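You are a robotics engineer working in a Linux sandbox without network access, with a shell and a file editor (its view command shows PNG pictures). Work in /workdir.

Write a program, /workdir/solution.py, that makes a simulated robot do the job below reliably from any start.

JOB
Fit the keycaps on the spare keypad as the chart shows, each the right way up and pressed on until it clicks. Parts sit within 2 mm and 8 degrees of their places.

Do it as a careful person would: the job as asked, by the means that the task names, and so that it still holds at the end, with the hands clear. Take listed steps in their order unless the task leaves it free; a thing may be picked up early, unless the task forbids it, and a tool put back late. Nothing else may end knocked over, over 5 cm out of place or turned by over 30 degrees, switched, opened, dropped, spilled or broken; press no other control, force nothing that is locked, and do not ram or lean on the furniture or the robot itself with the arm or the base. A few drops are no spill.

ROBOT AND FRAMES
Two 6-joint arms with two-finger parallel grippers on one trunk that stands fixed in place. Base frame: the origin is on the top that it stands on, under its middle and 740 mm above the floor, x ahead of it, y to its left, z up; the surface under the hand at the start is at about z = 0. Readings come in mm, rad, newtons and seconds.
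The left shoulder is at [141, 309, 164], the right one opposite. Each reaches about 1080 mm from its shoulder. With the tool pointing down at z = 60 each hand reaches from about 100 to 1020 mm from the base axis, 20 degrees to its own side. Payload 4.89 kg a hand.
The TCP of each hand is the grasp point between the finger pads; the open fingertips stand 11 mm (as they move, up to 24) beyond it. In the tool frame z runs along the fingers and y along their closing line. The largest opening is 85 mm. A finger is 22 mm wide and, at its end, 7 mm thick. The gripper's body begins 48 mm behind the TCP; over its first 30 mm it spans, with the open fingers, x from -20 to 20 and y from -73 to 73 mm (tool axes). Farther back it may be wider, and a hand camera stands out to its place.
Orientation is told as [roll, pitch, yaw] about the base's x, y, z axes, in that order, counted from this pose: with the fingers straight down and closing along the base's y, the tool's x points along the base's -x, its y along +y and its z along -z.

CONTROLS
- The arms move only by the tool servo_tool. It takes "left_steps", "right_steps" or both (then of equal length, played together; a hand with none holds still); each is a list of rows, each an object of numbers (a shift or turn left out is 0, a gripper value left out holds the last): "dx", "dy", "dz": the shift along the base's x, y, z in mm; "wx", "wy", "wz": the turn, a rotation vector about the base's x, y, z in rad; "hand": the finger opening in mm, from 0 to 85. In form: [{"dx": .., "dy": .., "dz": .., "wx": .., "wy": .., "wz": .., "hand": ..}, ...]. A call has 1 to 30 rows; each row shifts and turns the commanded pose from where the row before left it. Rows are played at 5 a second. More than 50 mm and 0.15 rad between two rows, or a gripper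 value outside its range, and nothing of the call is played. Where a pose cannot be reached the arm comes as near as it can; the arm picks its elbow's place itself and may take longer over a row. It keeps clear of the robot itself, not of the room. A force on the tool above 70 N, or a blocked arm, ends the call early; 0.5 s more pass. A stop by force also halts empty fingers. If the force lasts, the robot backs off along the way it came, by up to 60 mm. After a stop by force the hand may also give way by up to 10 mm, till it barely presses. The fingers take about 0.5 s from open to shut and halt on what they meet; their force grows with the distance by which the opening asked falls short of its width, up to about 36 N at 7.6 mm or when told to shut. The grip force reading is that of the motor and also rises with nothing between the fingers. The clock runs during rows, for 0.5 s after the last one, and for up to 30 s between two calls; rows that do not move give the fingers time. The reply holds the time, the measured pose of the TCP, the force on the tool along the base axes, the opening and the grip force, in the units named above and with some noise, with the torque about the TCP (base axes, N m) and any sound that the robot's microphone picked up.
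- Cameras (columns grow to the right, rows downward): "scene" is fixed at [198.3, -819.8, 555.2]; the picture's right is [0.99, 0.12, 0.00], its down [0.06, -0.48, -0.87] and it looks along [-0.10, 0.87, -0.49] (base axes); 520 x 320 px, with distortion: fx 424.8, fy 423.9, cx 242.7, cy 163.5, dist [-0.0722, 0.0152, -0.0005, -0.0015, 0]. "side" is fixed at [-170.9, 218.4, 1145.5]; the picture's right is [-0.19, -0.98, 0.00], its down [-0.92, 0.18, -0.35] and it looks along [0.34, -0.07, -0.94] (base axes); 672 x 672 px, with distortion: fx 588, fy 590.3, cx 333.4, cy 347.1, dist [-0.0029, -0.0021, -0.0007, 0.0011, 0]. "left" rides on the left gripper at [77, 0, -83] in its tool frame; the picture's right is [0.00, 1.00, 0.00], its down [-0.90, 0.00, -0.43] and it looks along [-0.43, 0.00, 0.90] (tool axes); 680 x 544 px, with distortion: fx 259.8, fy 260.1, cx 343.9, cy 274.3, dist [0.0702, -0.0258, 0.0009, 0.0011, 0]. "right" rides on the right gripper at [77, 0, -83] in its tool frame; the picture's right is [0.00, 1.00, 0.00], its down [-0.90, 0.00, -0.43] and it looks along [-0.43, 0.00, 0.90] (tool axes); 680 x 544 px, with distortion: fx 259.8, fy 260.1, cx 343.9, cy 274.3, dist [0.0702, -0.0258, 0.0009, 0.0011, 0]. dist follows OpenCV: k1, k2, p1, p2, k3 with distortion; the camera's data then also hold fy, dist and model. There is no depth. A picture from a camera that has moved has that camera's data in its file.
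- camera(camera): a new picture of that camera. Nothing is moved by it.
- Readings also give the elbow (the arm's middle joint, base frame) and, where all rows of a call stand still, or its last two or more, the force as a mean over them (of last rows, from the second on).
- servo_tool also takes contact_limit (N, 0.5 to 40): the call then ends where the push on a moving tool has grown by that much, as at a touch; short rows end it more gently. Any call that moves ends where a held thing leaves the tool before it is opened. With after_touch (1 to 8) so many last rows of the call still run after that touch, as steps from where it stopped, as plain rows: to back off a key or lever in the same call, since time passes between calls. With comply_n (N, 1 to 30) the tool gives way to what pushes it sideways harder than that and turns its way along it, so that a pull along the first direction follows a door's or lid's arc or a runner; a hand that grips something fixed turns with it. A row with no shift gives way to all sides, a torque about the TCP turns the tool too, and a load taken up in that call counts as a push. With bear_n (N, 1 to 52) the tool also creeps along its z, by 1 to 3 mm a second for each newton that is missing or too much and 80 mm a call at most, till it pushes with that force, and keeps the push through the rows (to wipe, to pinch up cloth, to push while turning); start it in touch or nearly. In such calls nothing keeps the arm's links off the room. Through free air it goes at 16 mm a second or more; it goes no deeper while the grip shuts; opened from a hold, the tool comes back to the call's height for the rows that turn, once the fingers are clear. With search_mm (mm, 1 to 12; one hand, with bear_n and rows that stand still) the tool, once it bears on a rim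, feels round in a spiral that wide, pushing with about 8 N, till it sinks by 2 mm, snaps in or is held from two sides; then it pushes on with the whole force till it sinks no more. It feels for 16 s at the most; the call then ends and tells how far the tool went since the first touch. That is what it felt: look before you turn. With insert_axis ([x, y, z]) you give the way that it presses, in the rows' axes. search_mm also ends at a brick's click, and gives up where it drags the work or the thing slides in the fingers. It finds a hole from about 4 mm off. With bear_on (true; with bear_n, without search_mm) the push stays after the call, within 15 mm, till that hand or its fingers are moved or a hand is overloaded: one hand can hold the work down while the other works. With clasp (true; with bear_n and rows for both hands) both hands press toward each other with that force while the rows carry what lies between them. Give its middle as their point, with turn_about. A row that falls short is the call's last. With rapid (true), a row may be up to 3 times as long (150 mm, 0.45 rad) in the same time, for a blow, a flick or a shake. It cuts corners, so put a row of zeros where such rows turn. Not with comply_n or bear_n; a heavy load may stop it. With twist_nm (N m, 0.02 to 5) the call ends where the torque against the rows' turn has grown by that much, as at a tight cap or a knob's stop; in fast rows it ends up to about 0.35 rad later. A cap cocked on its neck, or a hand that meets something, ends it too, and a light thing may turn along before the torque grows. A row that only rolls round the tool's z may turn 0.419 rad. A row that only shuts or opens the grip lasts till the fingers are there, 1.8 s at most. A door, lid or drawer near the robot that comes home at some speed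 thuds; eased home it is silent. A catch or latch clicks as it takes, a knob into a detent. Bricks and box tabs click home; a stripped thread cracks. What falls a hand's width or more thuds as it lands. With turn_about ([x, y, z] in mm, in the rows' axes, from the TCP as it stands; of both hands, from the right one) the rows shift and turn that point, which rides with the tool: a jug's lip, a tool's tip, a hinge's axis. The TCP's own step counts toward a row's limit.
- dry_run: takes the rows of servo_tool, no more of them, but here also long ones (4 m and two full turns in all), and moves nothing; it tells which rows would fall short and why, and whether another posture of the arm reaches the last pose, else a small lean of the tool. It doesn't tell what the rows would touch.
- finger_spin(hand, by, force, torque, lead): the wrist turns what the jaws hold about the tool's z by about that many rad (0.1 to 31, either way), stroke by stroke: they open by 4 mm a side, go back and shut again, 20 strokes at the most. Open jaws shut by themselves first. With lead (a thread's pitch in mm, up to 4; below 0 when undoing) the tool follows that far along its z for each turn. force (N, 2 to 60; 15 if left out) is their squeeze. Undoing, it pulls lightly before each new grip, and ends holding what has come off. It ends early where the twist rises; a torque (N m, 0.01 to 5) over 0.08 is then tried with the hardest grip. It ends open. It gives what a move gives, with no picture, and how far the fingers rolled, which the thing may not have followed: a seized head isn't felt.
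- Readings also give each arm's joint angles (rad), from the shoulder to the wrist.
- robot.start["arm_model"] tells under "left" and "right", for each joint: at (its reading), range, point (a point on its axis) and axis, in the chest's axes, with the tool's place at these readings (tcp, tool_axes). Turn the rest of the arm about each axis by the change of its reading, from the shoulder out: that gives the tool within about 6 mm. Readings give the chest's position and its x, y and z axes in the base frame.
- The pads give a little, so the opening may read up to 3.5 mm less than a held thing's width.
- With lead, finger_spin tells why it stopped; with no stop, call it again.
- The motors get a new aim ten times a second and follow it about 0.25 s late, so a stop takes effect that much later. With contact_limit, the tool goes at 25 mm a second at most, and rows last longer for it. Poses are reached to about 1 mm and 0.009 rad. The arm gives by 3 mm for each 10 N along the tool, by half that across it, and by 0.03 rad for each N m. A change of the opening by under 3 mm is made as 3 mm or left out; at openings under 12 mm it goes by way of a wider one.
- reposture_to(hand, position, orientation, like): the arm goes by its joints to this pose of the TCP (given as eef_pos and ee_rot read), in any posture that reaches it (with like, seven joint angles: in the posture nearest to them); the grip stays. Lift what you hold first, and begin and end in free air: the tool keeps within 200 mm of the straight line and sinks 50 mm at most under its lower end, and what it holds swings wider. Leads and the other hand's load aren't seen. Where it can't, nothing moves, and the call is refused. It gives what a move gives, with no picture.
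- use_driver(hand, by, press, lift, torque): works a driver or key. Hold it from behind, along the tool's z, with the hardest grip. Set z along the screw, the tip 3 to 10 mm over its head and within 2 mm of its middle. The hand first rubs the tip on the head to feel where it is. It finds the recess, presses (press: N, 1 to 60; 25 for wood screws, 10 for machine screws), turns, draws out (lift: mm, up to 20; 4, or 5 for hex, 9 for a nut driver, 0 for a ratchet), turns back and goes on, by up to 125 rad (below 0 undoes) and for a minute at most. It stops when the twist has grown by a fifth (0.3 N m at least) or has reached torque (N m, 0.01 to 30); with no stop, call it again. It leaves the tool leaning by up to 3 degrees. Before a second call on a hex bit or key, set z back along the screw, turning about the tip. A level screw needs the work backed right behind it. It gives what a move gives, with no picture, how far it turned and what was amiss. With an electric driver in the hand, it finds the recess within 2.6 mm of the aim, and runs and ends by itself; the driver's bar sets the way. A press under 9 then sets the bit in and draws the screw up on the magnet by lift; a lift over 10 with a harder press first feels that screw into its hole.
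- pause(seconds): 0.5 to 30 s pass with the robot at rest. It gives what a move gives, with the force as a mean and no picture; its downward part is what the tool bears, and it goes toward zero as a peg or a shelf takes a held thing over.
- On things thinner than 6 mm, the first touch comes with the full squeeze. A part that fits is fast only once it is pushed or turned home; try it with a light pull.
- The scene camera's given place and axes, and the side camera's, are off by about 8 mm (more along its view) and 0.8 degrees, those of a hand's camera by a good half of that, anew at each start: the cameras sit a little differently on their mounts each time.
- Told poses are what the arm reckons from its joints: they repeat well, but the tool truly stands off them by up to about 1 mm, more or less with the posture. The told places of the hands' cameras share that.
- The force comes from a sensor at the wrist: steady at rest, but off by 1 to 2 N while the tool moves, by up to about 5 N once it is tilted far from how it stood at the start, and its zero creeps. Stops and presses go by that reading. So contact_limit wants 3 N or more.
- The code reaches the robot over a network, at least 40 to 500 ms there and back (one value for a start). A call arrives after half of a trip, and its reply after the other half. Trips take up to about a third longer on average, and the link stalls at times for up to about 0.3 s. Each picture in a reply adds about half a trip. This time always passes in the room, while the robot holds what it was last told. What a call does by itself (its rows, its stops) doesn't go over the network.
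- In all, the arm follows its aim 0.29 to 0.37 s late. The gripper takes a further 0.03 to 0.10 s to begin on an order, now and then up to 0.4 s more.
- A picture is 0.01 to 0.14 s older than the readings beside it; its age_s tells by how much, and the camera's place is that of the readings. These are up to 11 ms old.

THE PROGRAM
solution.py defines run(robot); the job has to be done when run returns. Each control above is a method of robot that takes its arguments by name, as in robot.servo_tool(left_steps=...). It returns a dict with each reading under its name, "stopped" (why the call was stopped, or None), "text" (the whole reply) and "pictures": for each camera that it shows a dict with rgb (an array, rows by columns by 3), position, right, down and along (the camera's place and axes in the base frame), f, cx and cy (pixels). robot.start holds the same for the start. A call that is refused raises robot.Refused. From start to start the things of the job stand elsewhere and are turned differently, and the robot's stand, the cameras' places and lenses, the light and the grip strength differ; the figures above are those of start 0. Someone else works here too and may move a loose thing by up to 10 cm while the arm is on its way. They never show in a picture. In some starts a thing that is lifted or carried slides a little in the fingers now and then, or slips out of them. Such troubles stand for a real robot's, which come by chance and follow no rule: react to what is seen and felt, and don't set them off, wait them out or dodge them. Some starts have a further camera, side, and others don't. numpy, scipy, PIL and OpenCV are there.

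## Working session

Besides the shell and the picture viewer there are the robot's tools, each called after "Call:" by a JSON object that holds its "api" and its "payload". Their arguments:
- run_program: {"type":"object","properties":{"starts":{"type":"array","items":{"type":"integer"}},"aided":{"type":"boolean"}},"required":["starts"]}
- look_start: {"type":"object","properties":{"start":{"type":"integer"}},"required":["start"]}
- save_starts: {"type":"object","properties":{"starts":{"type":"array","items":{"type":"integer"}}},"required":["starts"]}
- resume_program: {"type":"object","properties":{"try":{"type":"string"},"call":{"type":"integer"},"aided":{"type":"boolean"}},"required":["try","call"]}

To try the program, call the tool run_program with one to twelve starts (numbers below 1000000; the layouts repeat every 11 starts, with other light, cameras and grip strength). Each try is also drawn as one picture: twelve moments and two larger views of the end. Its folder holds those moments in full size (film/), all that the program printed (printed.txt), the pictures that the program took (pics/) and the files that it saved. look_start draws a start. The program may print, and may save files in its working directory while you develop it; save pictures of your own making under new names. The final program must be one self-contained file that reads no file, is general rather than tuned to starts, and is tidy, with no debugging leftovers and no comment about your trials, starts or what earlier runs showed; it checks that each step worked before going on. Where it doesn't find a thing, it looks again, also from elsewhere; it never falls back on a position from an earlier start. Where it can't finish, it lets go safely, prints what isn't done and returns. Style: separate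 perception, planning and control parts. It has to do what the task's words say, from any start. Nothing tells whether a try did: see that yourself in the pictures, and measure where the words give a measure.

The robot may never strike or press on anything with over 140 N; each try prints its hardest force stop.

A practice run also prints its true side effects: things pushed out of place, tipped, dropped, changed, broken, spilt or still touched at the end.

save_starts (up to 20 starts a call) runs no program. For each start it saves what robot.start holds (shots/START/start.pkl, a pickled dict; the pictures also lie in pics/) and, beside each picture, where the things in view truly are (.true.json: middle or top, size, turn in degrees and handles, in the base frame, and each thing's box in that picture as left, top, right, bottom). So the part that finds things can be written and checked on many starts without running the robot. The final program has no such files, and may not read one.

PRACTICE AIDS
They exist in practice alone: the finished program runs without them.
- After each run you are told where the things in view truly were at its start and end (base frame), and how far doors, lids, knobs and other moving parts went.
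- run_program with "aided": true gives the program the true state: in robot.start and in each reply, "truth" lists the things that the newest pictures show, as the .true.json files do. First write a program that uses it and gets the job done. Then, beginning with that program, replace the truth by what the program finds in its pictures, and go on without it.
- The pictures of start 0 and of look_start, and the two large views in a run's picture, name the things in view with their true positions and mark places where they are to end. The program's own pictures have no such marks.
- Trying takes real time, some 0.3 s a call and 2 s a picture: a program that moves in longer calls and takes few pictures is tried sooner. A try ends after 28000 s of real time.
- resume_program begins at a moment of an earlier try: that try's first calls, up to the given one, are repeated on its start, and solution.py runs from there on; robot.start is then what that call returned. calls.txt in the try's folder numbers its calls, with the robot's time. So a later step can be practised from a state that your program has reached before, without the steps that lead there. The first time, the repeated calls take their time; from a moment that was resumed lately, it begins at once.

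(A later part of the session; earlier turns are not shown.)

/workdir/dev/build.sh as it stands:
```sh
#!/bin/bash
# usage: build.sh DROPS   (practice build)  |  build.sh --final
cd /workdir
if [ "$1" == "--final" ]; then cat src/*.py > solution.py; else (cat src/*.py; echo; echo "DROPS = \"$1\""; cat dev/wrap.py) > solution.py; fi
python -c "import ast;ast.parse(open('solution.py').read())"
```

```bash
cd /workdir && cat src/a_head.py src/b6_scene.py
```

```text
"""Fit the loose keycaps on the spare keypad as its chart shows.

Units are mm, rad and N, in the robot's base frame unless said otherwise.
A pose is a tool's [x, y, z, roll, pitch, yaw]; a frame is a 4x4 matrix.
The frames of the keypad and of a cap have x to the reader's right, y away
from the reader and z up.
"""
import base64
import collections
import contextlib
import copy
import functools
import itertools
import re
from dataclasses import dataclass

import cv2
import numpy as np
from scipy.ndimage import map_coordinates
from scipy.optimize import least_squares, linear_sum_assignment
from scipy.sparse.csgraph import dijkstra
from scipy.spatial.transform import Rotation
from scipy.special import ndtr

# =============================================================================
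# The parts
# =============================================================================

NAMES = ("0", "1", "2", "3", "4", "5", "6", "7", "8", "9", "00", "CLR", "DEL", "ENT")
PITCH = 25.0
CAP_WIDTH = 20.0
CAP_HEIGHT = 14.0
STEM_TOP = 36.0
FITTED_TOP = 40.0
STEM_WIDTH = 8.2
KEY_SPACE = ((-48, -48, 0), (48, 48, FITTED_TOP))  # lowest and highest corner
KEYPAD_BOXES = (  # the same for the case, the switches, the card rail and the screw tabs
    ((-86, -80, 0), (66, 66, 22)),
    ((-46, -46, 0), (46, 46, 26)),
    ((-84, -76, 0), (-65, 60, 30)),
    ((-108, -21, 0), (88, 6, 6)),
)
CHART_WIDTH, CHART_LENGTH, CHART_FOOT, CHART_LEAN = 420.0, 300.0, 5.0, np.radians(60)
CHART_PANEL = ((-193.5, 12.5), (51.0, 255.5))  # the dark picture of the keypad on the board
CHART_KEYS, CHART_PITCH = (-71.5, 140.0), 54.5  # middle and pitch of its keys

MIRROR = {"right": np.array([1.0, 1.0, 1.0]), "left": np.array([1.0, -1.0, 1.0])}
ARM_BASE = np.array([60.0, -420.0, 164.0])  # of the right arm; the left one is its mirror image
TIP_REACH = 23.4  # of nearly shut fingers beyond the TCP


def keys_spanned(name):
    """Columns and rows of stems that a cap covers."""
    return {"0": (2, 1), "ENT": (1, 2)}.get(name, (1, 1))


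def cap_size(name):
    return np.append(CAP_WIDTH + PITCH * (np.array(keys_spanned(name)) - 1), CAP_HEIGHT)


def cell_offset(column, row):
    """Place of a cell, in pitches from the middle of the key field; row 0 is the far one."""
    return np.array([column - 1.5, 1.5 - row])


# =============================================================================
# Geometry
# =============================================================================

UP = np.array([0.0, 0.0, 1.0])
TOOL_DOWN = np.diag([-1.0, 1.0, -1.0])
SQUARE = np.array([[1.0, 1.0], [-1.0, 1.0], [-1.0, -1.0], [1.0, -1.0]])
CORNERS = np.array(list(itertools.product((-0.5, 0.5), repeat=3)))
CUBE_TURNS = np.rint(Rotation.create_group("O").as_matrix())
RANDOM = np.random.default_rng(0)


def wrap(angle):
    return (angle + np.pi) % (2 * np.pi) - np.pi


def frame(position, axes=None):
    result = np.eye(4)
    result[:3, 3] = position
    if axes is not None:
        result[:3, :3] = axes
    return result


def level_frames(places):
    """Upright frames for rows of x, y, z and yaw."""
    frames = np.tile(np.eye(4), (len(places), 1, 1))
    frames[:, :3, 3] = places[:, :3]
    frames[:, :3, :3] = Rotation.from_rotvec(places[:, 3:] * [0, 0, 1]).as_matrix()
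    return frames


def level_frame(x, y, z, yaw):
    return level_frames(np.array([[x, y, z, yaw]], float))[0]


def nudge(motion):
    """Frame of a shift and a rotation vector."""
    return frame(motion[:3], cv2.Rodrigues(np.array(motion[3:6], float))[0])


def apply(matrix, points):
    return np.asarray(points, float) @ matrix[:3, :3].T + matrix[:3, 3]


def placed(points, frames):
    """The points as they lie in each of the frames."""
    return points @ frames[:, :3, :3].transpose(0, 2, 1) + frames[:, None, :3, 3]


def inverse(matrix):
    return frame(-matrix[:3, 3] @ matrix[:3, :3], matrix[:3, :3].T)


def yaw_of(matrix):
    return np.arctan2(matrix[1, 0], matrix[0, 0])


def tool_axes(poses):
    return Rotation.from_euler("xyz", np.asarray(poses)[..., 3:]).as_matrix() @ TOOL_DOWN


def tool_frame(pose):
    return frame(pose[:3], tool_axes(pose))


def tool_poses(frames):
    return np.hstack([frames[:, :3, 3], Rotation.from_matrix(frames[:, :3, :3] @ TOOL_DOWN).as_euler("xyz")])


def make_pose(x, y, z, yaw=0.0, pitch=0.0, roll=0.0):
    return np.array([x, y, z, roll, pitch, yaw], float)


def raised(pose, height):
    return pose + [0, 0, height, 0, 0, 0]


def backed(poses, distance):
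    """Poses drawn back along the fingers."""
    return np.concatenate([poses[..., :3] - distance * tool_axes(poses)[..., 2], poses[..., 3:]], -1)


def grid(*axes):
    """All combinations of the given values, one to a row."""
    return np.stack(np.meshgrid(*axes, indexing="ij"), -1).reshape(-1, len(axes)).astype(float)


def box_distance(points, low, high):
    """Signed distance from a box along the axes."""
    low, high = np.asarray(low, float), np.asarray(high, float)
    beyond = np.abs(points - (low + high) / 2) - (high - low) / 2
    return np.linalg.norm(np.maximum(beyond, 0), axis=-1) + np.minimum(beyond.max(-1), 0)


def segment_distance(points, start, end):
    span, offset = end - start, points - start
    share = np.clip((offset * span).sum(-1) / (span * span).sum(-1), 0, 1)
    return np.linalg.norm(offset - share[..., None] * span, axis=-1)


def column_distance(points, x, y, radius, top):
    """Distance from an upright cylinder that stands on the table."""
    outward = np.hypot(points[..., 0] - x, points[..., 1] - y) - radius
    upward = points[..., 2] - top
    return np.hypot(np.maximum(outward, 0), np.maximum(upward, 0)) + np.minimum(np.maximum(outward, upward), 0)

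# =============================================================================
# The scene
# =============================================================================

class Scene:
    """What is known of the things on the table."""

    FAILURE_COST = 400

    def __init__(self):
        self.keypad = None
        self.chart = None
        self.cells = {}
        self.loose = []
        self.fitted = set()
        self.upset = set()  # names of caps that may not stand upright
        self.last_places = {}
        self.failed_grasps = []

    @property
    def missing(self):
        return set(NAMES) - self.fitted

    @property
    def unseen(self):
        return self.missing - {cap.name for cap in self.loose}

    def failure_costs(self, poses):
        """For each tool pose, a cost for the grasps that have failed with the fingers in much the same place."""
        axes, count = tool_axes(poses), np.zeros(len(poses))
        for failed in self.failed_grasps:
            aligned = np.abs((axes * tool_axes(failed)).sum(1)).min(1) > 0.99
            count += aligned & (np.linalg.norm(poses[:, :3] - failed[:3], axis=1) < 4)
        return self.FAILURE_COST * count

    def seat(self, name):
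        """Frame of a cap that is fitted in its place."""
        return self.keypad @ frame([*PITCH * cell_offset(*self.cells[name]), FITTED_TOP - CAP_HEIGHT / 2])

    def on_its_stem(self, cap):
        offset = inverse(self.seat(cap.name)) @ cap.frame
        return np.hypot(*offset[:2, 3]) < 3 and abs(offset[2, 3]) < 5.5 and np.trace(offset[:3, :3]) > 2.9

    def seat_is_free(self, name):
        """Whether no cap lies on the keypad where the fingers need room to fit this one."""
        outline = apply(self.seat(name), CORNERS * cap_size(name))
        return not any(cap.on_keypad and cap.gap(outline).min() < 14 for cap in self.loose)

    def put(self, cap):
        """Takes in a cap, in place of what was known of its place and its name."""
        self.loose = [old for old in self.loose
                      if old.distance(cap) > 16 and not (old.name == cap.name and min(old.score, cap.score) > SURE)] + [cap]

    def note(self, caps):
        """Takes in those of the caps seen in one picture that no better knowledge speaks against."""
        for cap in caps:
            rivals = [old for old in self.loose if old.distance(cap) < 16]
            if cap.name in self.missing or cap.score < SURE:
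                if all(old.stands and cap.score > min(old.score, SURE) for old in rivals):
                    self.put(cap)

    def forget(self, cap):
        if cap in self.loose:
            self.loose.remove(cap)
            self.last_places[cap.name] = cap.middle

    def lose(self, name, place):
        """Notes that a cap lies in some way near a place."""
        self.fitted.discard(name)
        self.upset.add(name)
        self.last_places[name] = place

    @staticmethod
    def bases_distance(points, top):
        return np.min([column_distance(points, *(ARM_BASE * mirror)[:2], 75, top) for mirror in MIRROR.values()], 0)

    @staticmethod
    def mast_distance(points):
        """Distance from the robot's camera mast: its foot, its plate and its pole."""
        return np.min([
            column_distance(points, 0, 0, 51, 40),
            column_distance(points, 0, 0, 44, 80),
            box_distance(points, (-125, -28, 79), (75, 28, 98)),
            segment_distance(points, np.array([0, 0, 98.0]), np.array([-200, 0, 920.0])) - 22,
        ], 0)

    def chart_distance(self, points):
        """Distance from the chart with its stand; until it is found, from wherever it might be."""
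        if self.chart is None:
            return box_distance(points, (240, -450, 0), (700, 350, 270))
        board = apply(inverse(self.chart), points)
        return np.max([board[..., 2], np.abs(board[..., 0]) - CHART_WIDTH / 2,
                       points[..., 2] - CHART_FOOT - CHART_LENGTH * np.sin(CHART_LEAN)], 0)

    def keypad_distance(self, points, each_key=False):
        """Distance from the keypad, with its keys taken as one block or each by itself."""
        if self.keypad is None:
            return points[..., 2] - FITTED_TOP
        local = apply(inverse(self.keypad), points)
        keys = self._key_boxes() if each_key else [KEY_SPACE]
        return np.min([box_distance(local, low, high) for low, high in (*KEYPAD_BOXES, *keys)], 0)

    def _key_boxes(self):
        stem = np.array([STEM_WIDTH, STEM_WIDTH, 0]) / 2
        caps = [(apply(inverse(self.keypad), self.seat(name)[:3, 3]), cap_size(name) / 2) for name in self.fitted]
        return [(top * [1, 1, 0] - stem, top + stem) for top in STEMS] + [(at - half, at + half) for at, half in caps]

    def leaves_room_for(self, size, frames):
        """Which boxes of that size would not lie inside something else that is known."""
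        core = placed(CORNERS * (size - 8), frames)
        gaps = [core[..., 2] - 2, self.keypad_distance(core, each_key=True), self.mast_distance(core)]
        gaps += [cap.gap(core) for cap in self.loose if cap.score > SURE]
        return np.min(gaps, (0, 2)) > -1

    def in_sight(self, eye, points):
        """Which points are not hidden from the eye by the robot's fixed parts, the keypad or the chart."""
        way = eye + np.linspace(0.05, 0.95, 19)[:, None, None] * (points - eye)
        gaps = [self.mast_distance(way), self.bases_distance(way, 220), self.keypad_distance(way), self.chart_distance(way)]
        return np.min(gaps, (0, 1)) > 1

    def caps_distance(self, points, spare=None):
        distance = np.full(points.shape[:-1], 100.0)
        flat = points.reshape(-1, 3)
        for cap in self.loose:
            if cap is not spare and box_distance(cap.middle, flat.min(0), flat.max(0)) < 70:
                distance = np.minimum(distance, cap.gap(points))
        return distance
```

```bash
cd /workdir && dev/build.sh KT && echo built
```

```text
built
```

Call:
{"api": "run_program", "payload": {"starts": [61,62,63,64,65,70]}}

```text
start 61: the program crashed; ended at 1329 s after 835 calls; force stops 0; side effects: keycap seven on the floor; picture: runs/022_start61/film.png
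truly, at the start (base frame, mm): seven keycap middle [43.0, -193.0, 7.0], turned -28.0 degrees; eight keycap middle [44.0, 172.0, 7.0], turned -78.0 degrees; nine keycap middle [71.0, -87.0, 7.0], turned -141.0 degrees; four keycap middle [126.0, 226.0, 7.0], turned 44.0 degrees; five keycap middle [-5.0, -209.0, 7.0], turned 153.0 degrees; six keycap middle [-26.0, 93.0, 7.0], turned -80.0 degrees; one keycap middle [112.0, 296.0, 7.0], turned -137.0 degrees; two keycap middle [-13.0, -330.0, 7.0], turned 31.0 degrees; three keycap middle [97.0, 106.0, 7.0], turned -49.0 degrees; clear keycap middle [227.0, 189.0, 7.0], turned 100.0 degrees; delete keycap middle [169.0, -305.0, 7.0], turned 154.0 degrees; double zero keycap middle [97.0, -239.0, 7.0], turned 94.0 degrees; zero keycap middle [294.0, 216.0, 7.0], turned -118.0 degrees; enter keycap middle [137.0, -153.0, 7.0], turned 12.0 degrees; keypad chart middle [395.0, -84.0, 133.0], turned -73.0 degrees
truly, at the end (base frame, mm): seven keycap middle [-396.0, 37.0, -733.0], turned 130.0 degrees; eight keycap middle [206.0, 4.0, 33.0], turned -88.0 degrees; nine keycap middle [206.0, -20.0, 33.0], turned -90.0 degrees; four keycap middle [181.0, 29.0, 33.0], turned -90.0 degrees; five keycap middle [181.0, 5.0, 33.0], turned -90.0 degrees; six keycap middle [181.0, -21.0, 33.0], turned -92.0 degrees; one keycap middle [156.0, 30.0, 33.0], turned -90.0 degrees; two keycap middle [156.0, 5.0, 33.0], turned -91.0 degrees; three keycap middle [156.0, -20.0, 33.0], turned -89.0 degrees; clear keycap middle [206.0, -45.0, 33.0], turned -90.0 degrees; delete keycap middle [181.0, -45.0, 33.0], turned -90.0 degrees; double zero keycap middle [131.0, -20.0, 33.0], turned -90.0 degrees; zero keycap middle [131.0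, 17.0, 33.0], turned -90.0 degrees; enter keycap middle [143.0, -45.0, 33.0], turned -90.0 degrees
Traceback (most recent call last):
  File "solution.py", line 1902, in run
    _run(_Count(robot))
    ~~~~^^^^^^^^^^^^^^^
  File "solution.py", line 1785, in run
    job.leave()
    ~~~~~~~~~^^
  File "solution.py", line 1448, in leave
    arm.rise()
    ~~~~~~~~^^
  File "solution.py", line 1379, in rise
    return self.planner.room(goal, self.opening, self.load)[0] > 0 and self.go(goal)
                                                                       ~~~~~~~^^^^^^
  File "solution.py", line 1368, in go
    route = self.planner.route(self.pose, goal, self.opening, self.load, caution)
  File "solution.py", line 1211, in route
    nodes = np.vstack([nodes[:2], self._waypoints(start, goal, count)])
                                  ~~~~~~~~~~~~~~~^^^^^^^^^^^^^^^^^^^^
  File "solution.py", line 1240, in _waypoints
    poses[1::4, 2] = RANDOM.uniform(min(start[2], goal[2]), 400, len(poses[1::4]))
                     ~~~~~~~~~~~~~~^^^^^^^^^^^^^^^^^^^^^^^^^^^^^^^^^^^^^^^^^^^^^^^
  File "numpy/random/_generator.pyx", line 1098, in numpy.random._generator.Generator.uniform
  File "numpy/random/_common.pyx", line 635, in numpy.random._common.cont
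  File "numpy/random/_common.pyx", line 433, in numpy.random._common.check_constraint
ValueError: high - low < 0

start 62: the program ran to its end; ended at 1076 s after 757 calls; force stops 0; side effects: none; picture: runs/022_start62/film.png
truly, at the start (base frame, mm): seven keycap middle [3.0, -183.0, 7.0], turned 85.0 degrees; eight keycap middle [81.0, 234.0, 7.0], turned 93.0 degrees; nine keycap middle [231.0, -150.0, 7.0], turned 145.0 degrees; four keycap middle [72.0, 106.0, 7.0], turned -87.0 degrees; five keycap middle [83.0, -270.0, 7.0], turned 179.0 degrees; six keycap middle [-19.0, 199.0, 7.0], turned 44.0 degrees; one keycap middle [217.0, 232.0, 7.0], turned 14.0 degrees; two keycap middle [127.0, -254.0, 7.0], turned 117.0 degrees; three keycap middle [-8.0, 252.0, 7.0], turned 165.0 degrees; clear keycap middle [165.0, 155.0, 7.0], turned 23.0 degrees; delete keycap middle [224.0, -214.0, 7.0], turned 177.0 degrees; double zero keycap middle [98.0, -211.0, 7.0], turned 166.0 degrees; zero keycap middle [223.0, 129.0, 7.0], turned 175.0 degrees; enter keycap middle [319.0, -269.0, 7.0], turned -52.0 degrees; keypad chart middle [438.0, 53.0, 133.0], turned -82.0 degrees
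truly, at the end (base frame, mm): seven keycap middle [205.0, 30.0, 33.0], turned -90.0 degrees; eight keycap middle [205.0, 5.0, 33.0], turned -90.0 degrees; nine keycap middle [206.0, -20.0, 33.0], turned -90.0 degrees; four keycap middle [180.0, 30.0, 33.0], turned -91.0 degrees; five keycap middle [180.0, 5.0, 33.0], turned -89.0 degrees; six keycap middle [24.0, 339.0, 10.0], turned 5.0 degrees; one keycap middle [155.0, 30.0, 33.0], turned -90.0 degrees; two keycap middle [155.0, 5.0, 33.0], turned -89.0 degrees; three keycap middle [156.0, -20.0, 33.0], turned -90.0 degrees; clear keycap middle [206.0, -45.0, 33.0], turned -90.0 degrees; delete keycap middle [181.0, -45.0, 33.0], turned -90.0 degrees; double zero keycap middle [131.0, -20.0, 33.0], turned -90.0 degrees; zero keycap middle [130.0, 17.0, 33.0], turned -90.0 degrees; enter keycap middle [143.0, -45.0, 33.0], turned -90.0 degrees; keypad chart middle [438.0, 53.0, 133.0], turned -82.0 degrees
Not fitted: 6.

start 63: the program ran to its end; ended at 2750 s after 1532 calls; force stops 0; side effects: keycap double zero on the floor; picture: runs/022_start63/film.png
truly, at the start (base frame, mm): seven keycap middle [31.0, -227.0, 7.0], turned -92.0 degrees; eight keycap middle [81.0, 230.0, 7.0], turned -98.0 degrees; nine keycap middle [254.0, -104.0, 7.0], turned -59.0 degrees; four keycap middle [142.0, 239.0, 7.0], turned -31.0 degrees; five keycap middle [261.0, -229.0, 7.0], turned -174.0 degrees; six keycap middle [47.0, 116.0, 7.0], turned -106.0 degrees; one keycap middle [98.0, 169.0, 7.0], turned -142.0 degrees; two keycap middle [133.0, -194.0, 7.0], turned 31.0 degrees; three keycap middle [-21.0, 113.0, 7.0], turned -49.0 degrees; clear keycap middle [242.0, 139.0, 7.0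], turned 54.0 degrees; delete keycap middle [211.0, -121.0, 7.0], turned 99.0 degrees; double zero keycap middle [19.0, -136.0, 7.0], turned -75.0 degrees; zero keycap middle [258.0, 200.0, 7.0], turned 40.0 degrees; enter keycap middle [191.0, -263.0, 7.0], turned -166.0 degrees; keypad chart middle [431.0, -52.0, 133.0], turned -101.0 degrees
truly, at the end (base frame, mm): seven keycap middle [206.0, 29.0, 33.0], turned -90.0 degrees; eight keycap middle [206.0, 4.0, 33.0], turned -90.0 degrees; nine keycap middle [206.0, -20.0, 33.0], turned -90.0 degrees; four keycap middle [181.0, 29.0, 33.0], turned -88.0 degrees; five keycap middle [181.0, 5.0, 33.0], turned -90.0 degrees; six keycap middle [181.0, -21.0, 33.0], turned -90.0 degrees; one keycap middle [156.0, 29.0, 33.0], turned -90.0 degrees; two keycap middle [156.0, 5.0, 33.0], turned -91.0 degrees; three keycap middle [156.0, -20.0, 33.0], turned -89.0 degrees; clear keycap middle [206.0, -46.0, 33.0], turned -89.0 degrees; delete keycap middle [181.0, -45.0, 33.0], turned -90.0 degrees; double zero keycap middle [-713.0, 318.0, -733.0], turned -23.0 degrees; zero keycap middle [131.0, 17.0, 33.0], turned -90.0 degrees; enter keycap middle [143.0, -45.0, 33.0], turned -90.0 degrees; keypad chart middle [431.0, -52.0, 133.0], turned -101.0 degrees
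Not fitted: 00.

start 64: the program ran to its end; ended at 1359 s after 846 calls; force stops 0; side effects: none; picture: runs/022_start64/film.png
truly, at the start (base frame, mm): seven keycap middle [29.0, -174.0, 7.0], turned -143.0 degrees; eight keycap middle [71.0, 277.0, 7.0], turned 104.0 degrees; nine keycap middle [299.0, -2.0, 7.0], turned 35.0 degrees; four keycap middle [230.0, 238.0, 7.0], turned -99.0 degrees; five keycap middle [71.0, -103.0, 7.0], turned -106.0 degrees; six keycap middle [4.0, 204.0, 7.0], turned 140.0 degrees; one keycap middle [159.0, 310.0, 7.0], turned 177.0 degrees; two keycap middle [96.0, -189.0, 7.0], turned 51.0 degrees; three keycap middle [148.0, 361.0, 7.0], turned 167.0 degrees; clear keycap middle [121.0, 201.0, 7.0], turned -169.0 degrees; delete keycap middle [228.0, -7.0, 7.0], turned 41.0 degrees; double zero keycap middle [61.0, 61.0, 7.0], turned -23.0 degrees; zero keycap middle [214.0, 314.0, 7.0], turned -24.0 degrees; enter keycap middle [224.0, -118.0, 7.0], turned -26.0 degrees; keypad chart middle [461.0, 63.0, 133.0], turned -93.0 degrees
truly, at the end (base frame, mm): seven keycap middle [206.0, 129.0, 33.0], turned -90.0 degrees; eight keycap middle [206.0, 105.0, 33.0], turned -90.0 degrees; nine keycap middle [206.0, 79.0, 33.0], turned -90.0 degrees; four keycap middle [181.0, 129.0, 33.0], turned -90.0 degrees; five keycap middle [181.0, 105.0, 33.0], turned -90.0 degrees; six keycap middle [181.0, 79.0, 33.0], turned -91.0 degrees; one keycap middle [156.0, 129.0, 33.0], turned -90.0 degrees; two keycap middle [156.0, 104.0, 33.0], turned -90.0 degrees; three keycap middle [156.0, 80.0, 33.0], turned -90.0 degrees; clear keycap middle [206.0, 55.0, 33.0], turned -92.0 degrees; delete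 keycap middle [181.0, 55.0, 33.0], turned -89.0 degrees; double zero keycap middle [131.0, 80.0, 33.0], turned -89.0 degrees; zero keycap middle [131.0, 117.0, 33.0], turned -90.0 degrees; enter keycap middle [143.0, 55.0, 33.0], turned -90.0 degrees; keypad chart middle [461.0, 63.0, 133.0], turned -93.0 degrees
All keycaps are fitted.

start 65: the program ran to its end; ended at 1079 s after 719 calls; force stops 0; side effects: none; picture: runs/022_start65/film.png
truly, at the start (base frame, mm): seven keycap middle [120.0, -162.0, 7.0], turned -74.0 degrees; eight keycap middle [35.0, 313.0, 7.0], turned -51.0 degrees; nine keycap middle [79.0, -127.0, 7.0], turned 57.0 degrees; four keycap middle [84.0, 91.0, 7.0], turned -83.0 degrees; five keycap middle [156.0, -258.0, 7.0], turned -54.0 degrees; six keycap middle [42.0, 69.0, 7.0], turned 176.0 degrees; one keycap middle [116.0, 288.0, 7.0], turned 79.0 degrees; two keycap middle [33.0, -255.0, 7.0], turned -28.0 degrees; three keycap middle [42.0, 258.0, 7.0], turned -100.0 degrees; clear keycap middle [141.0, 122.0, 7.0], turned -1.0 degrees; delete keycap middle [211.0, -243.0, 7.0], turned 1.0 degrees; double zero keycap middle [-32.0, -115.0, 7.0], turned -56.0 degrees; zero keycap middle [214.0, 203.0, 7.0], turned -43.0 degrees; enter keycap middle [246.0, -148.0, 7.0], turned 22.0 degrees; keypad chart middle [447.0, -83.0, 133.0], turned -104.0 degrees
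truly, at the end (base frame, mm): seven keycap middle [206.0, 29.0, 33.0], turned -90.0 degrees; eight keycap middle [206.0, 4.0, 33.0], turned -90.0 degrees; nine keycap middle [206.0, -21.0, 33.0], turned -90.0 degrees; four keycap middle [181.0, 30.0, 33.0], turned -90.0 degrees; five keycap middle [181.0, 5.0, 33.0], turned -91.0 degrees; six keycap middle [181.0, -21.0, 33.0], turned -89.0 degrees; one keycap middle [156.0, 30.0, 33.0], turned -90.0 degrees; two keycap middle [156.0, 5.0, 33.0], turned -91.0 degrees; three keycap middle [156.0, -20.0, 33.0], turned -90.0 degrees; clear keycap middle [206.0, -45.0, 33.0], turned -90.0 degrees; delete keycap middle [181.0, -46.0, 33.0], turned -90.0 degrees; double zero keycap middle [131.0, -20.0, 33.0], turned -89.0 degrees; zero keycap middle [131.0, 17.0, 33.0], turned -90.0 degrees; enter keycap middle [143.0, -45.0, 33.0], turned -90.0 degrees; keypad chart middle [447.0, -83.0, 133.0], turned -104.0 degrees
All keycaps are fitted.

start 70: the program ran to its end; ended at 1533 s after 909 calls; force stops 0; side effects: none; picture: runs/022_start70/film.png
truly, at the start (base frame, mm): seven keycap middle [57.0, -77.0, 7.0], turned -7.0 degrees; eight keycap middle [102.0, 181.0, 7.0], turned -101.0 degrees; nine keycap middle [188.0, -163.0, 7.0], turned -37.0 degrees; four keycap middle [206.0, 224.0, 7.0], turned -81.0 degrees; five keycap middle [168.0, -315.0, 7.0], turned 170.0 degrees; six keycap middle [9.0, 74.0, 7.0], turned 64.0 degrees; one keycap middle [170.0, 266.0, 7.0], turned -114.0 degrees; two keycap middle [48.0, -216.0, 7.0], turned 124.0 degrees; three keycap middle [-1.0, 125.0, 7.0], turned 122.0 degrees; clear keycap middle [73.0, 71.0, 7.0], turned -31.0 degrees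; delete keycap middle [248.0, -267.0, 7.0], turned -68.0 degrees; double zero keycap middle [73.0, -123.0, 7.0], turned 141.0 degrees; zero keycap middle [196.0, 126.0, 7.0], turned -110.0 degrees; enter keycap middle [299.0, -206.0, 7.0], turned 176.0 degrees; keypad chart middle [434.0, 31.0, 133.0], turned -93.0 degrees
truly, at the end (base frame, mm): seven keycap middle [206.0, 29.0, 33.0], turned -90.0 degrees; eight keycap middle [206.0, 5.0, 33.0], turned -89.0 degrees; nine keycap middle [206.0, -21.0, 33.0], turned -90.0 degrees; four keycap middle [181.0, 29.0, 33.0], turned -90.0 degrees; five keycap middle [181.0, 4.0, 33.0], turned -90.0 degrees; six keycap middle [181.0, -21.0, 33.0], turned -90.0 degrees; one keycap middle [156.0, 29.0, 33.0], turned -90.0 degrees; two keycap middle [156.0, 4.0, 33.0], turned -89.0 degrees; three keycap middle [156.0, -21.0, 33.0], turned -91.0 degrees; clear keycap middle [206.0, -45.0, 33.0], turned -90.0 degrees; delete keycap middle [181.0, -46.0, 33.0], turned -90.0 degrees; double zero keycap middle [131.0, -20.0, 33.0], turned -90.0 degrees; zero keycap middle [131.0, 17.0, 33.0], turned -89.0 degrees; enter keycap middle [143.0, -45.0, 33.0], turned -90.0 degrees; keypad chart middle [434.0, 31.0, 133.0], turned -93.0 degrees
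All keycaps are fitted.
```

```bash
cd /workdir && cat dev/tr.py && python dev/tr.py 022
```

```text
import sys,re,glob
for run in sorted(glob.glob('/workdir/runs/'+sys.argv[1]+'*')):
    try: L=open(run+'/trace.txt').read().strip().split('\n')
    except: continue
    holds=[eval(l[l.index('('):]) for l in L if l[7:].startswith('hold')]
    press=[eval(l[l.index('['):]) for l in L if l[7:].startswith('press ') and '[' in l]
    print('==',run.split('/')[-1],'hold',holds and (min(h[0] for h in holds),max(h[1] for h in holds)),'touch',press and (min(p[0][0] for p in press),max(p[0][0] for p in press)),'Fmax',press and max(p[-1][1] for p in press))
    for l in L:
        if re.search(r'[A-Z]{4,}|!!',l) or l[7:].startswith(('end','inspect')) or (len(sys.argv)>2): print(l[:210])
== 022_start61 hold (0.97, 0.7) touch (1.5, 1.7) Fmax 37.2
 262 l DELIBERATE DROP T 7 [  12.8 -148.9   88. ]
 275 l REFUSED [ 133.  -313.6   87.9] [  -0.3  -31.9 -142.9]
 283 l REFUSED [  44.  -264.    88.4] [  0.2 -31.5 -88.5]
 302 l EXAMINE 7 [ 112.2 -236.6   10. ] (15, 15, 6) -> None
 327 l EXAMINE 7 [50.1 42.1  7. ] (15, 15, 6) -> None
 336 l EXAMINE 7 [308.7 -85.6  10. ] (15, 15, 6) -> None
 342 l EXAMINE 7 [289.9 -26.7  10. ] (15, 15, 6) -> 7(1.00) [294.4 -18.8  17.4] tilt 48
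 342 l SEARCHED table 7 [  12.8 -148.9   88. ] ['7(1.00) [294.4 -18.8  17.4] tilt 48']
 398 l DELIBERATE DROP K 0 [233.7 -28.7  80. ]
 421 l EXAMINE 0 [162.1   0.   38. ] (85, 85, 12) -> None
 440 l EXAMINE 0 [254.5 -43.2  10. ] (15, 15, 6) -> 0(1.00) [254.9 -43.6  10. ] tilt 90
 440 l SEARCHED table 0 [233.7 -28.7  80. ] ['0(1.00) [254.9 -43.6  10. ] tilt 90']
 552 l take 2(1.00) [ -12.3 -329.7    7. ] tilt 0 rpy [  0.  -22.  -59.3] INDIRECT 62 w 20.0 20.0 
 560 l SET DOWN 2(1.00) [  40. -240.    7.] tilt 0 rpy [ -0.3 -21.7  -0.1]
 651 r take 1(0.97) [111.6 296.3   7. ] tilt 0 rpy [  0.  -15.  133.2] INDIRECT 55 w 20.0 20.0 
 659 r SET DOWN 1(1.00) [130. 270.   7.] tilt 0 rpy [  0.  -15.2  89.9]
 699 r EXAMINE 0 [254.9 -43.6  10. ] (15, 15, 6) -> 0(1.00) [254.6 -43.8  10. ] tilt 90
 710 r take 0(1.00) [254.6 -43.8  10. ] tilt 90 rpy [  0.    0.  -10.1] INDIRECT 219 w 44.9 45.0 
 718 r SET DOWN 0(1.00) [ 250. -180.   10.] tilt 90 rpy [ 0.1 -0.2 90.2]
 724 r REFUSED [ 194.6 -242.9   88.6] [  0.  -31.5 150. ]
 730 r EXAMINE 0 [ 250. -180.   10.] (15, 15, 6) -> 0(1.00) [ 250.4 -179.6   10. ] tilt 90
 740 r take 0(1.00) [ 250.4 -179.6   10. ] tilt 90 rpy [ 0.  45.  89.6] INDIRECT 121 w 45.2 45.0 
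 752 r SET DOWN 0(1.00) [ 160. -150.    7.] tilt 0 rpy [ -0.4 -45.1   0.2]
 768 r EXAMINE 0 [ 160. -150.    7.] (15, 15, 6) -> 0(1.00) [ 159.9 -150.5    7. ] tilt 0
 795 r EXAMINE 7 [294.4 -18.8  17.4] (15, 15, 6) -> None
 805 l EXAMINE 7 [294.4 -18.8  17.4] (15, 15, 6) -> None
 815 r EXAMINE 7 [294.4 -18.8  17.4] (15, 15, 6) -> None
 825 l EXAMINE 7 [294.4 -18.8  17.4] (15, 15, 6) -> None
 835 r EXAMINE 7 [294.4 -18.8  17.4] (15, 15, 6) -> None
== 022_start62 hold (0.94, 0.8) touch (1.2, 1.6) Fmax 36.6
 204 l LOOK DEL(0.97) [ 223.6 -214.9    7. ] tilt 0 -> DEL(0.93) [ 223.9 -214.3    7. ] tilt 0
 220 l SET DOWN DEL(1.00) [ 220. -210.    7.] tilt 0 rpy [ -0.1  -0.1 -89.7]
 438 r DELIBERATE DROP K 1 [152.8   5.2  79.9]
 453 r EXAMINE 1 [162.  -0.  38.] (85, 85, 12) -> 1(1.00) [153.3   8.   46.1] tilt 2
 465 r EXAMINE 1 [153.3   8.   46.1] (15, 15, 6) -> 1(1.00) [152.7   7.9  46.7] tilt 1
 475 r take 1(1.00) [152.7   7.9  46.7] tilt 1 rpy [-0.7  0.   1.1] INDIRECT 40 w 20.3 20.0 
 483 r SET DOWN 1(1.00) [100. 120.   7.] tilt 0 rpy [-0.1  1.4 -0. ]
 536 r DELIBERATE DROP T 6 [-19.6 269.7  95.7]
 562 r EXAMINE 6 [ 23.5 337.8  10. ] (15, 15, 6) -> 6(1.00) [ 23.9 338.6  10. ] tilt 90
 562 r SEARCHED table 6 [-19.6 269.7  95.7] ['6(1.00) [ 23.9 338.6  10. ] tilt 90']
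 609 r EXAMINE 1 [ 99.2 119.4   7. ] (15, 15, 6) -> 1(1.00) [ 99.6 119.8   7. ] tilt 0
 665 l EXAMINE 6 [ 23.9 338.6  10. ] (15, 15, 6) -> 6(1.00) [ 24.4 338.5  10. ] tilt 90
 684 r REFUSED [ 14.6 303.4  88.6] [  0.  -31.5  68. ]
 694 r EXAMINE 6 [ 24.4 338.5  10. ] (15, 15, 6) -> 6(1.00) [ 23.9 338.5  10. ] tilt 90
 724 l EXAMINE 6 [ 23.9 338.5  10. ] (15, 15, 6) -> 6(1.00) [ 24.4 338.7  10. ] tilt 90
 737 r REFUSED [116.2 210.9 122.6] [ -0.1 -28.1  29.9]
 755 r EXAMINE 6 [ 24.4 338.7  10. ] (15, 15, 6) -> 6(1.00) [ 23.9 338.3  10. ] tilt 90
 757 r end 1075.8 missing ['6']
== 022_start63 hold (0.96, 0.6) touch (1.3, 1.7) Fmax 38.4
 319 l TAKE FAILED 0(0.99) [257.2 200.2   7. ] tilt 0 rpy [  0.   0. -50.] direct 6 w 57.6 45.0 ('stopped in row 12 (left hand): the force on the tool changed', [155.2, -20.5, 64.8])
 401 l DELIBERATE DROP K 7 [123.6  30.8  80.2]
 426 l EXAMINE 7 [161.7   0.2  38. ] (85, 85, 12) -> None
 456 l EXAMINE 7 [81.7 41.7  7. ] (15, 15, 6) -> None
 462 l EXAMINE 7 [367.4  61.7  10. ] (15, 15, 6) -> None
 494 l EXAMINE 7 [  37.2 -126.3   10. ] (15, 15, 6) -> None
 499 l EXAMINE 7 [  5.8 383.6  10. ] (15, 15, 6) -> None
 508 l EXAMINE 7 [ 402.  -255.2   10. ] (15, 15, 6) -> None
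 545 l EXAMINE 7 [-38.6 343.5   7. ] (15, 15, 6) -> None
 566 l REFUSED [-109.   -87.7  148.2] [   0.   -31.5 -210. ]
 577 l EXAMINE 7 [-74.9  39.3  10. ] (15, 15, 6) -> None
 577 l SEARCHED table 7 [123.6  30.8  80.2] []
 591 l EXAMINE 0 [190.5 170.6   7. ] (15, 15, 6) -> 0(1.00) [189.7 170.4   7. ] tilt 0
 649 r EXAMINE 7 [161.5   0.1  38. ] (85, 85, 12) -> 7(1.00) [90.8 43.1 27.8] tilt 177
 663 r EXAMINE 7 [90.8 43.1 27.8] (15, 15, 6) -> 7(1.00) [90.8 43.8 27.6] tilt 178
 674 r take 7(1.00) [90.8 43.8 27.6] tilt 178 rpy [ 1.2 20.  88.6] INDIRECT 130 w 20.4 20.0 
 682 r SET DOWN 7(1.00) [100. 120.   7.] tilt 180 rpy [ 0.1 21.2 89.8]
 701 r DELIBERATE DROP T 00 [ -72.6 -124.    89.1]
 724 r EXAMINE 00 [   8.9 -378.5   10. ] (15, 15, 6) -> None
 731 r REFUSED [-144.  -519.2  121.7] [   0.   -31.5 -240. ]
 731 r REFUSED [ -13.3 -554.2  121.7] [   0.   -31.5 -330. ]
 731 r REFUSED [ -91.1 -582.7  148.2] [   0.   -31.5 -210. ]
 731 r REFUSED [-150.  -548.6  148.2] [   0.   -31.5 -240. ]
 731 r REFUSED [-184.  -489.6  148.2] [   0.   -31.5 -270. ]
 741 r REFUSED [ -69.5 -586.6   92.4] [   0.    17.2 -150. ]
 747 r EXAMINE 00 [ -56.9 -455.7   10. ] (15, 15, 6) -> None
 758 r REFUSED [-158.  -495.   121.7] [   0.   -31.5 -240. ]
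 758 r REFUSED [-105.1 -558.4  148.2] [   0.   -31.5 -210. ]
 776 r EXAMINE 00 [ -71.  -431.4   10. ] (15, 15, 6) -> None
 784 r EXAMINE 00 [384.5 159.7  10. ] (15, 15, 6) -> None
 807 r EXAMINE 00 [115.6 117.2  10. ] (15, 15, 6) -> None
 807 r SEARCHED table 00 [ -72.6 -124.    89.1] []
 827 r EXAMINE 00 [161.5   0.1  38. ] (85, 85, 12) -> None
 842 r SLID (0.97, 2.3)
 850 r SET DOWN 4(1.00) [220. 120.   7.] tilt 0 rpy [0.  0.  0.1]
 927 r EXAMINE 7 [100. 120.   7.] (15, 15, 6) -> 7(1.00) [ 99.2 119.4   7. ] tilt 179
 938 r take 7(1.00) [ 99.2 119.4   7. ] tilt 179 rpy [  0.  -37.  181.2] INDIRECT 241 w 20.0 20.0 
 948 r SET DOWN 7(1.00) [160. 180.  10.] tilt 90 rpy [ -0.2  52.8 179.9]
 962 r EXAMINE 7 [160. 180.  10.] (15, 15, 6) -> 7(1.00) [159.5 179.7  10. ] tilt 90
 972 r take 7(1.00) [159.5 179.7  10. ] tilt 90 rpy [  0.  -37.  179.6] INDIRECT 87 w 20.0 20.0 
 980 r SET DOWN 7(1.00) [220. 180.   7.] tilt 0 rpy [ -0.2  52.8 179.8]
 992 r EXAMINE 7 [220. 180.   7.] (15, 15, 6) -> 7(1.00) [220. 180.   7.] tilt 0
1048 l EXAMINE 00 [  5.1 391.1  10. ] (15, 15, 6) -> None
1048 l EXAMINE 00 [357.7 -87.9  10. ] (15, 15, 6) -> None
1054 l EXAMINE 00 [ 109.2 -381.8   10. ] (15, 15, 6) -> None
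1054 l EXAMINE 00 [   2.  -390.3   10. ] (15, 15, 6) -> None
1063 l EXAMINE 00 [383.3 161.    7. ] (15, 15, 6) -> None
1063 l SEARCHED table 00 [ -72.6 -124.    89.1] []
1085 l EXAMINE 00 [161.7   0.2  38. ] (85, 85, 12) -> None
1101 r EXAMINE 00 [ 113.6 -391.5    7. ] (15, 15, 6) -> None
1124 r EXAMINE 00 [394.  165.5  10. ] (15, 15, 6) -> None
1158 r EXAMINE 00 [409.1 168.2  10. ] (15, 15, 6) -> None
1193 r EXAMINE 00 [ 390.2 -255.9   10. ] (15, 15, 6) -> None
1193 r EXAMINE 00 [ 313.7 -235.7   10. ] (15, 15, 6) -> None
1227 r EXAMINE 00 [382.5 162.3  10. ] (15, 15, 6) -> None
1233 r EXAMINE 00 [344.  -62.9  10. ] (15, 15, 6) -> None
1236 r SEARCHED table 00 [ -72.6 -124.    89.1] []
1256 r EXAMINE 00 [161.5   0.1  38. ] (85, 85, 12) -> None
1269 l EXAMINE 00 [   4.7 -388.1    7. ] (15, 15, 6) -> None
1283 l EXAMINE 00 [  11.8 -371.7   10. ] (15, 15, 6) -> None
1314 l EXAMINE 00 [80.9 41.2 10. ] (15, 15, 6) -> None
1325 l EXAMINE 00 [398.4 162.9  10. ] (15, 15, 6) -> None
1358 l EXAMINE 00 [80.1 83.4 10. ] (15, 15, 6) -> None
1363 l SEARCHED table 00 [ -72.6 -124.    89.1] []
1383 l EXAMINE 00 [161.7   0.2  38. ] (85, 85, 12) -> None
1399 r EXAMINE 00 [   7.  -378.6   10. ] (15, 15, 6) -> None
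1414 r EXAMINE 00 [ 312.6 -236.5   10. ] (15, 15, 6) -> None
1428 r EXAMINE 00 [ -2.5 391.4  10. ] (15, 15, 6) -> None
1455 r EXAMINE 00 [76.2 49.5 10. ] (15, 15, 6) -> None
1479 r EXAMINE 00 [75.9 86.7 10. ] (15, 15, 6) -> None
1485 r EXAMINE 00 [399.7 161.5  10. ] (15, 15, 6) -> None
1494 r REFUSED [-13.2 -90.2 121.7] [  0.  -31.5  30. ]
1494 r REFUSED [-68.3 -98.8 121.7] [  0.  -31.5   0. ]
1494 r REFUSED [-163.9   -3.1  121.7] [  0.  -31.5  90. ]
1504 r REFUSED [-111.4  128.1   92.4] [ 0.  17.2 60. ]
1504 r REFUSED [-80.2  49.  181.3] [  0.  -31.5 -60. ]
1504 r REFUSED [-126.1  142.4  126.7] [ 0.  17.2 60. ]
1507 r REFUSED [-56.8 147.4 103.2] [ 0.  17.2 90. ]
1507 r REFUSED [-44.2 139.3  92.4] [ 0.  17.2 30. ]
1507 r REFUSED [ 12.7 128.8 103.2] [ 0.  17.2 60. ]
1507 r REFUSED [-13.2 106.9 121.7] [  0.  -31.5 -30. ]
1507 r REFUSED [-56.8 164.2 139.6] [ 0.  17.2 90. ]
1507 r REFUSED [-49.8 159.1 126.7] [ 0.  17.2 30. ]
1507 r REFUSED [-69.4 139.3  92.4] [  0.   17.2 150. ]
1507 r REFUSED [ 21.1 143.3 139.6] [ 0.  17.2 60. ]
1507 r EXAMINE 00 [-56.8   8.4  10. ] (15, 15, 6) -> None
1510 r SEARCHED table 00 [ -72.6 -124.    89.1] []
1530 r EXAMINE 00 [161.5   0.1  38. ] (85, 85, 12) -> None
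1532 r end 2750.1 missing ['00']
== 022_start64 hold (0.97, 0.8) touch (1.4, 2.0) Fmax 39.6
  93 l DELIBERATE DROP K DEL [161.1  56.   80.1]
 108 l EXAMINE DEL [162.1 100.1  38. ] (85, 85, 12) -> DEL(1.00) [164.9  79.8  35.3] tilt 56
 120 l EXAMINE DEL [164.9  79.8  35.3] (15, 15, 6) -> DEL(1.00) [165.1  79.8  35. ] tilt 57
 129 l take DEL(1.00) [165.1  79.8  35. ] tilt 57 rpy [ 2.8  0.  -0.1] INDIRECT 80 w 20.0 20.0 
 137 l SET DOWN DEL(1.00) [160. -60.  10.] tilt 90 rpy [ 0.  32.4  0. ]
 348 l EXAMINE DEL [160. -60.  10.] (15, 15, 6) -> DEL(1.00) [160.4 -59.2  10. ] tilt 90
 359 l take DEL(1.00) [160.4 -59.2  10. ] tilt 90 rpy [   0.   -37.  -178.7] INDIRECT 87 w 20.0 20.0 
 369 l SET DOWN DEL(1.00) [220. -30.   7.] tilt 0 rpy [  0.3  52.7 -90.1]
 381 l EXAMINE DEL [220. -30.   7.] (15, 15, 6) -> DEL(1.00) [219.1 -29.8   7. ] tilt 0
 424 l take 00(0.99) [60.9 61.5  7. ] tilt 0 rpy [ 0. 15. 67.] INDIRECT 90 w 20.0 20.0 
 432 l SET DOWN 00(1.00) [ 40. 120.   7.] tilt 0 rpy [ 0.  15.  -0.1]
 488 r DELIBERATE DROP T CLR [ 20.5 169.3  98.6]
 510 r EXAMINE CLR [ -9.3 120.    7. ] (15, 15, 6) -> CLR(1.00) [ -9.9 120.3   7. ] tilt 179
 510 r SEARCHED table CLR [ 20.5 169.3  98.6] ['CLR(1.00) [ -9.9 120.3   7. ] tilt 179']
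 624 r take 8(0.98) [ 70.9 277.1   7. ] tilt 0 rpy [  0.  -15.  103.9] INDIRECT 55 w 20.0 20.0 
 632 r SET DOWN 8(1.00) [ 70. 240.   7.] tilt 0 rpy [  0.3 -15.6  89.8]
 681 r take 3(0.99) [148.1 361.6   7. ] tilt 0 rpy [  0.  -22.  167.2] INDIRECT 76 w 20.0 20.0 
 689 r SET DOWN 3(1.00) [190. 330.   7.] tilt 0 rpy [ -0.1 -21.9 180.1]
 738 r EXAMINE CLR [ -9.9 120.3   7. ] (15, 15, 6) -> CLR(1.00) [-10.  120.1   7. ] tilt 180
 749 r take CLR(1.00) [-10.  120.1   7. ] tilt 180 rpy [  0.  -37.  222.3] INDIRECT 232 w 20.0 20.0 
 759 r SET DOWN CLR(1.00) [130. 240.  10.] tilt 90 rpy [ -0.1  53.1 179.7]
 766 r REFUSED [133.  226.4  88.5] [  0.1 -31.5  36.8]
 774 r EXAMINE CLR [130. 240.  10.] (15, 15, 6) -> CLR(1.00) [130.4 241.   10. ] tilt 90
 784 r take CLR(1.00) [130.4 241.   10. ] tilt 90 rpy [  0.  -37.  179.2] INDIRECT 87 w 20.0 20.0 
 792 r SET DOWN CLR(1.00) [190. 240.   7.] tilt 0 rpy [  0.   53.3 180.1]
 806 r EXAMINE CLR [190. 240.   7.] (15, 15, 6) -> CLR(1.00) [190.1 240.    7. ] tilt 0
 844 r inspect [] worst (0.99, 0.1)
 846 r end 1358.9 missing []
== 022_start65 hold (0.95, 0.6) touch (1.3, 1.6) Fmax 35.1
 280 l DELIBERATE DROP K DEL [135.3  11.1  79.7]
 295 l EXAMINE DEL [162.   -0.1  38. ] (85, 85, 12) -> DEL(1.00) [136.5  11.8  47.1] tilt 1
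 307 l EXAMINE DEL [136.5  11.8  47.1] (15, 15, 6) -> DEL(1.00) [136.2  11.6  46.6] tilt 1
 317 l take DEL(1.00) [136.2  11.6  46.6] tilt 1 rpy [  0.1   0.  -89.5] INDIRECT 40 w 20.0 20.0 
 325 l SET DOWN DEL(1.00) [100. 120.   7.] tilt 0 rpy [  0.   -1.9 -90.2]
 410 l EXAMINE DEL [100. 120.   7.] (15, 15, 6) -> DEL(1.00) [ 99.7 119.9   7. ] tilt 0
 456 l take 6(0.98) [42.5 69.3  7. ] tilt 0 rpy [  0.  -15.  -93.5] INDIRECT 55 w 20.0 20.0 
 464 l SET DOWN 6(1.00) [ 40. 120.   7.] tilt 0 rpy [   0.1  -15.3 -180.1]
 526 r DELIBERATE DROP T 00 [  28.5 -175.4   87.7]
 532 r SEARCHED table 00 [  28.5 -175.4   87.7] ['00(0.98) [  21.  -260.6    7. ] tilt 0']
 609 r EXAMINE 00 [  21.  -260.6    7. ] (15, 15, 6) -> 00(1.00) [  21.4 -260.1    7. ] tilt 0
 621 r take 00(0.98) [  21.4 -260.2    7. ] tilt 0 rpy [  0.  -22.  -94.6] INDIRECT 62 w 20.0 20.0 
 629 r SET DOWN 00(1.00) [ 100. -150.    7.] tilt 0 rpy [  0.1 -21.8 -89.9]
 667 r REFUSED [ 18.1 298.7  47.3] [ -0.1 -22.1  38.6]
 675 r take 8(0.99) [ 35.4 312.6   7. ] tilt 0 rpy [  0.  -30.   38.6] INDIRECT 101 w 20.0 20.0 
 683 r SET DOWN 8(1.00) [ 40. 240.   7.] tilt 0 rpy [  0.  -29.7  -0.1]
 717 r inspect [] worst (0.98, 0.3)
 719 r end 1078.5 missing []
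== 022_start70 hold (0.96, 0.7) touch (1.4, 2.0) Fmax 36.6
 222 l DELIBERATE DROP K 2 [220.1 -10.8  80.1]
 243 l EXAMINE 2 [161.3  -0.   38. ] (85, 85, 12) -> None
 258 l EXAMINE 2 [288.2 -40.2  10. ] (15, 15, 6) -> 2(1.00) [288.4 -39.5  10. ] tilt 90
 258 l SEARCHED table 2 [220.1 -10.8  80.1] ['2(1.00) [288.4 -39.5  10. ] tilt 90']
 411 l take 6(0.97) [ 7.7 73.3  7. ] tilt 0 rpy [   0.   -15.  -115.8] INDIRECT 55 w 19.9 20.0 
 419 l SET DOWN 6(1.00) [ 40. 120.   7.] tilt 0 rpy [   0.   -14.6 -180. ]
 438 l DELIBERATE DROP T 6 [ 14.8 137.6 101.9]
 471 l EXAMINE 6 [46.8 44.7 10. ] (15, 15, 6) -> 6(1.00) [43.8 42.2  7. ] tilt 179
 471 l SEARCHED table 6 [ 14.8 137.6 101.9] ['6(1.00) [43.8 42.2  7. ] tilt 179']
 485 l take CLR(0.98) [74.2 68.   7. ] tilt 0 rpy [-12.  -15.  -28.5] INDIRECT 136 w 20.4 21.0 
 493 l SET DOWN CLR(1.00) [ 70. 120.   7.] tilt 0 rpy [ -0.2 -15.1   0.3]
 536 l EXAMINE 2 [288.4 -39.5  10. ] (15, 15, 6) -> 2(1.00) [288.3 -39.5  10. ] tilt 90
 547 l take 2(1.00) [288.3 -39.5  10. ] tilt 90 rpy [   0.     0.  -135.7] INDIRECT 190 w 14.1 14.0 
 555 l SET DOWN 2(1.00) [280. -30.  10.] tilt 90 rpy [   0.    -0.2 -180.2]
 567 l EXAMINE 2 [280. -30.  10.] (15, 15, 6) -> 2(1.00) [280.7 -30.2  10. ] tilt 90
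 578 l take 2(1.00) [280.7 -30.2  10. ] tilt 90 rpy [  0.  -37.  -90.8] INDIRECT 87 w 19.9 20.0 
 586 l SET DOWN 2(1.00) [280. 150.   7.] tilt 0 rpy [ -0.3  53.3 -90.1]
 600 l EXAMINE 2 [280. 150.   7.] (15, 15, 6) -> 2(1.00) [280.1 150.5   7. ] tilt 0
 752 r REFUSED [  9.9 169.2 145.2] [  0.  -31.5   0. ]
 753 r REFUSED [  9.9 169.2 145.2] [  0.  -31.5   0. ]
 754 r REFUSED [  9.9 169.2 145.2] [  0.  -31.5   0. ]
 754 r REFUSED [  9.9 169.2 145.2] [  0.  -31.5   0. ]
 757 r EXAMINE 6 [43.8 42.2  7. ] (15, 15, 6) -> 6(1.00) [44.1 41.9  7. ] tilt 179
 770 r take 6(1.00) [44.1 41.9  7. ] tilt 179 rpy [  0.  -22.  225.4] INDIRECT 385 w 19.9 20.0 
 778 r SET DOWN 6(1.00) [ 70. 120.   7.] tilt 180 rpy [ -0.1 -22.4 180. ]
 792 r REFUSED [ 86.5 258.2  88.8] [ -0.1 -30.9  49.5]
 797 r EXAMINE 6 [ 70. 120.   7.] (15, 15, 6) -> 6(1.00) [ 70.1 120.3   7. ] tilt 180
 809 r take 6(1.00) [ 70.1 120.3   7. ] tilt 180 rpy [  0.  -37.  180.7] INDIRECT 240 w 19.9 20.0 
 819 r SET DOWN 6(1.00) [130. 180.  10.] tilt 90 rpy [  0.   52.9 179.9]
 837 r EXAMINE 6 [130. 180.  10.] (15, 15, 6) -> 6(1.00) [129.8 179.8  10. ] tilt 90
 838 r REFUSED [114.6 246.7  84.5] [  0.1 -32.5  54.3]
 850 r take 6(1.00) [129.8 179.8  10. ] tilt 90 rpy [  0.  -37.  179.8] INDIRECT 87 w 19.9 20.0 
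 858 r SET DOWN 6(1.00) [190. 180.   7.] tilt 0 rpy [  0.1  53.4 180.1]
 872 r EXAMINE 6 [190. 180.   7.] (15, 15, 6) -> 6(1.00) [189.4 180.2   7. ] tilt 0
 907 r inspect [] worst (0.99, 0.0)
 909 r end 1533.3 missing []
```

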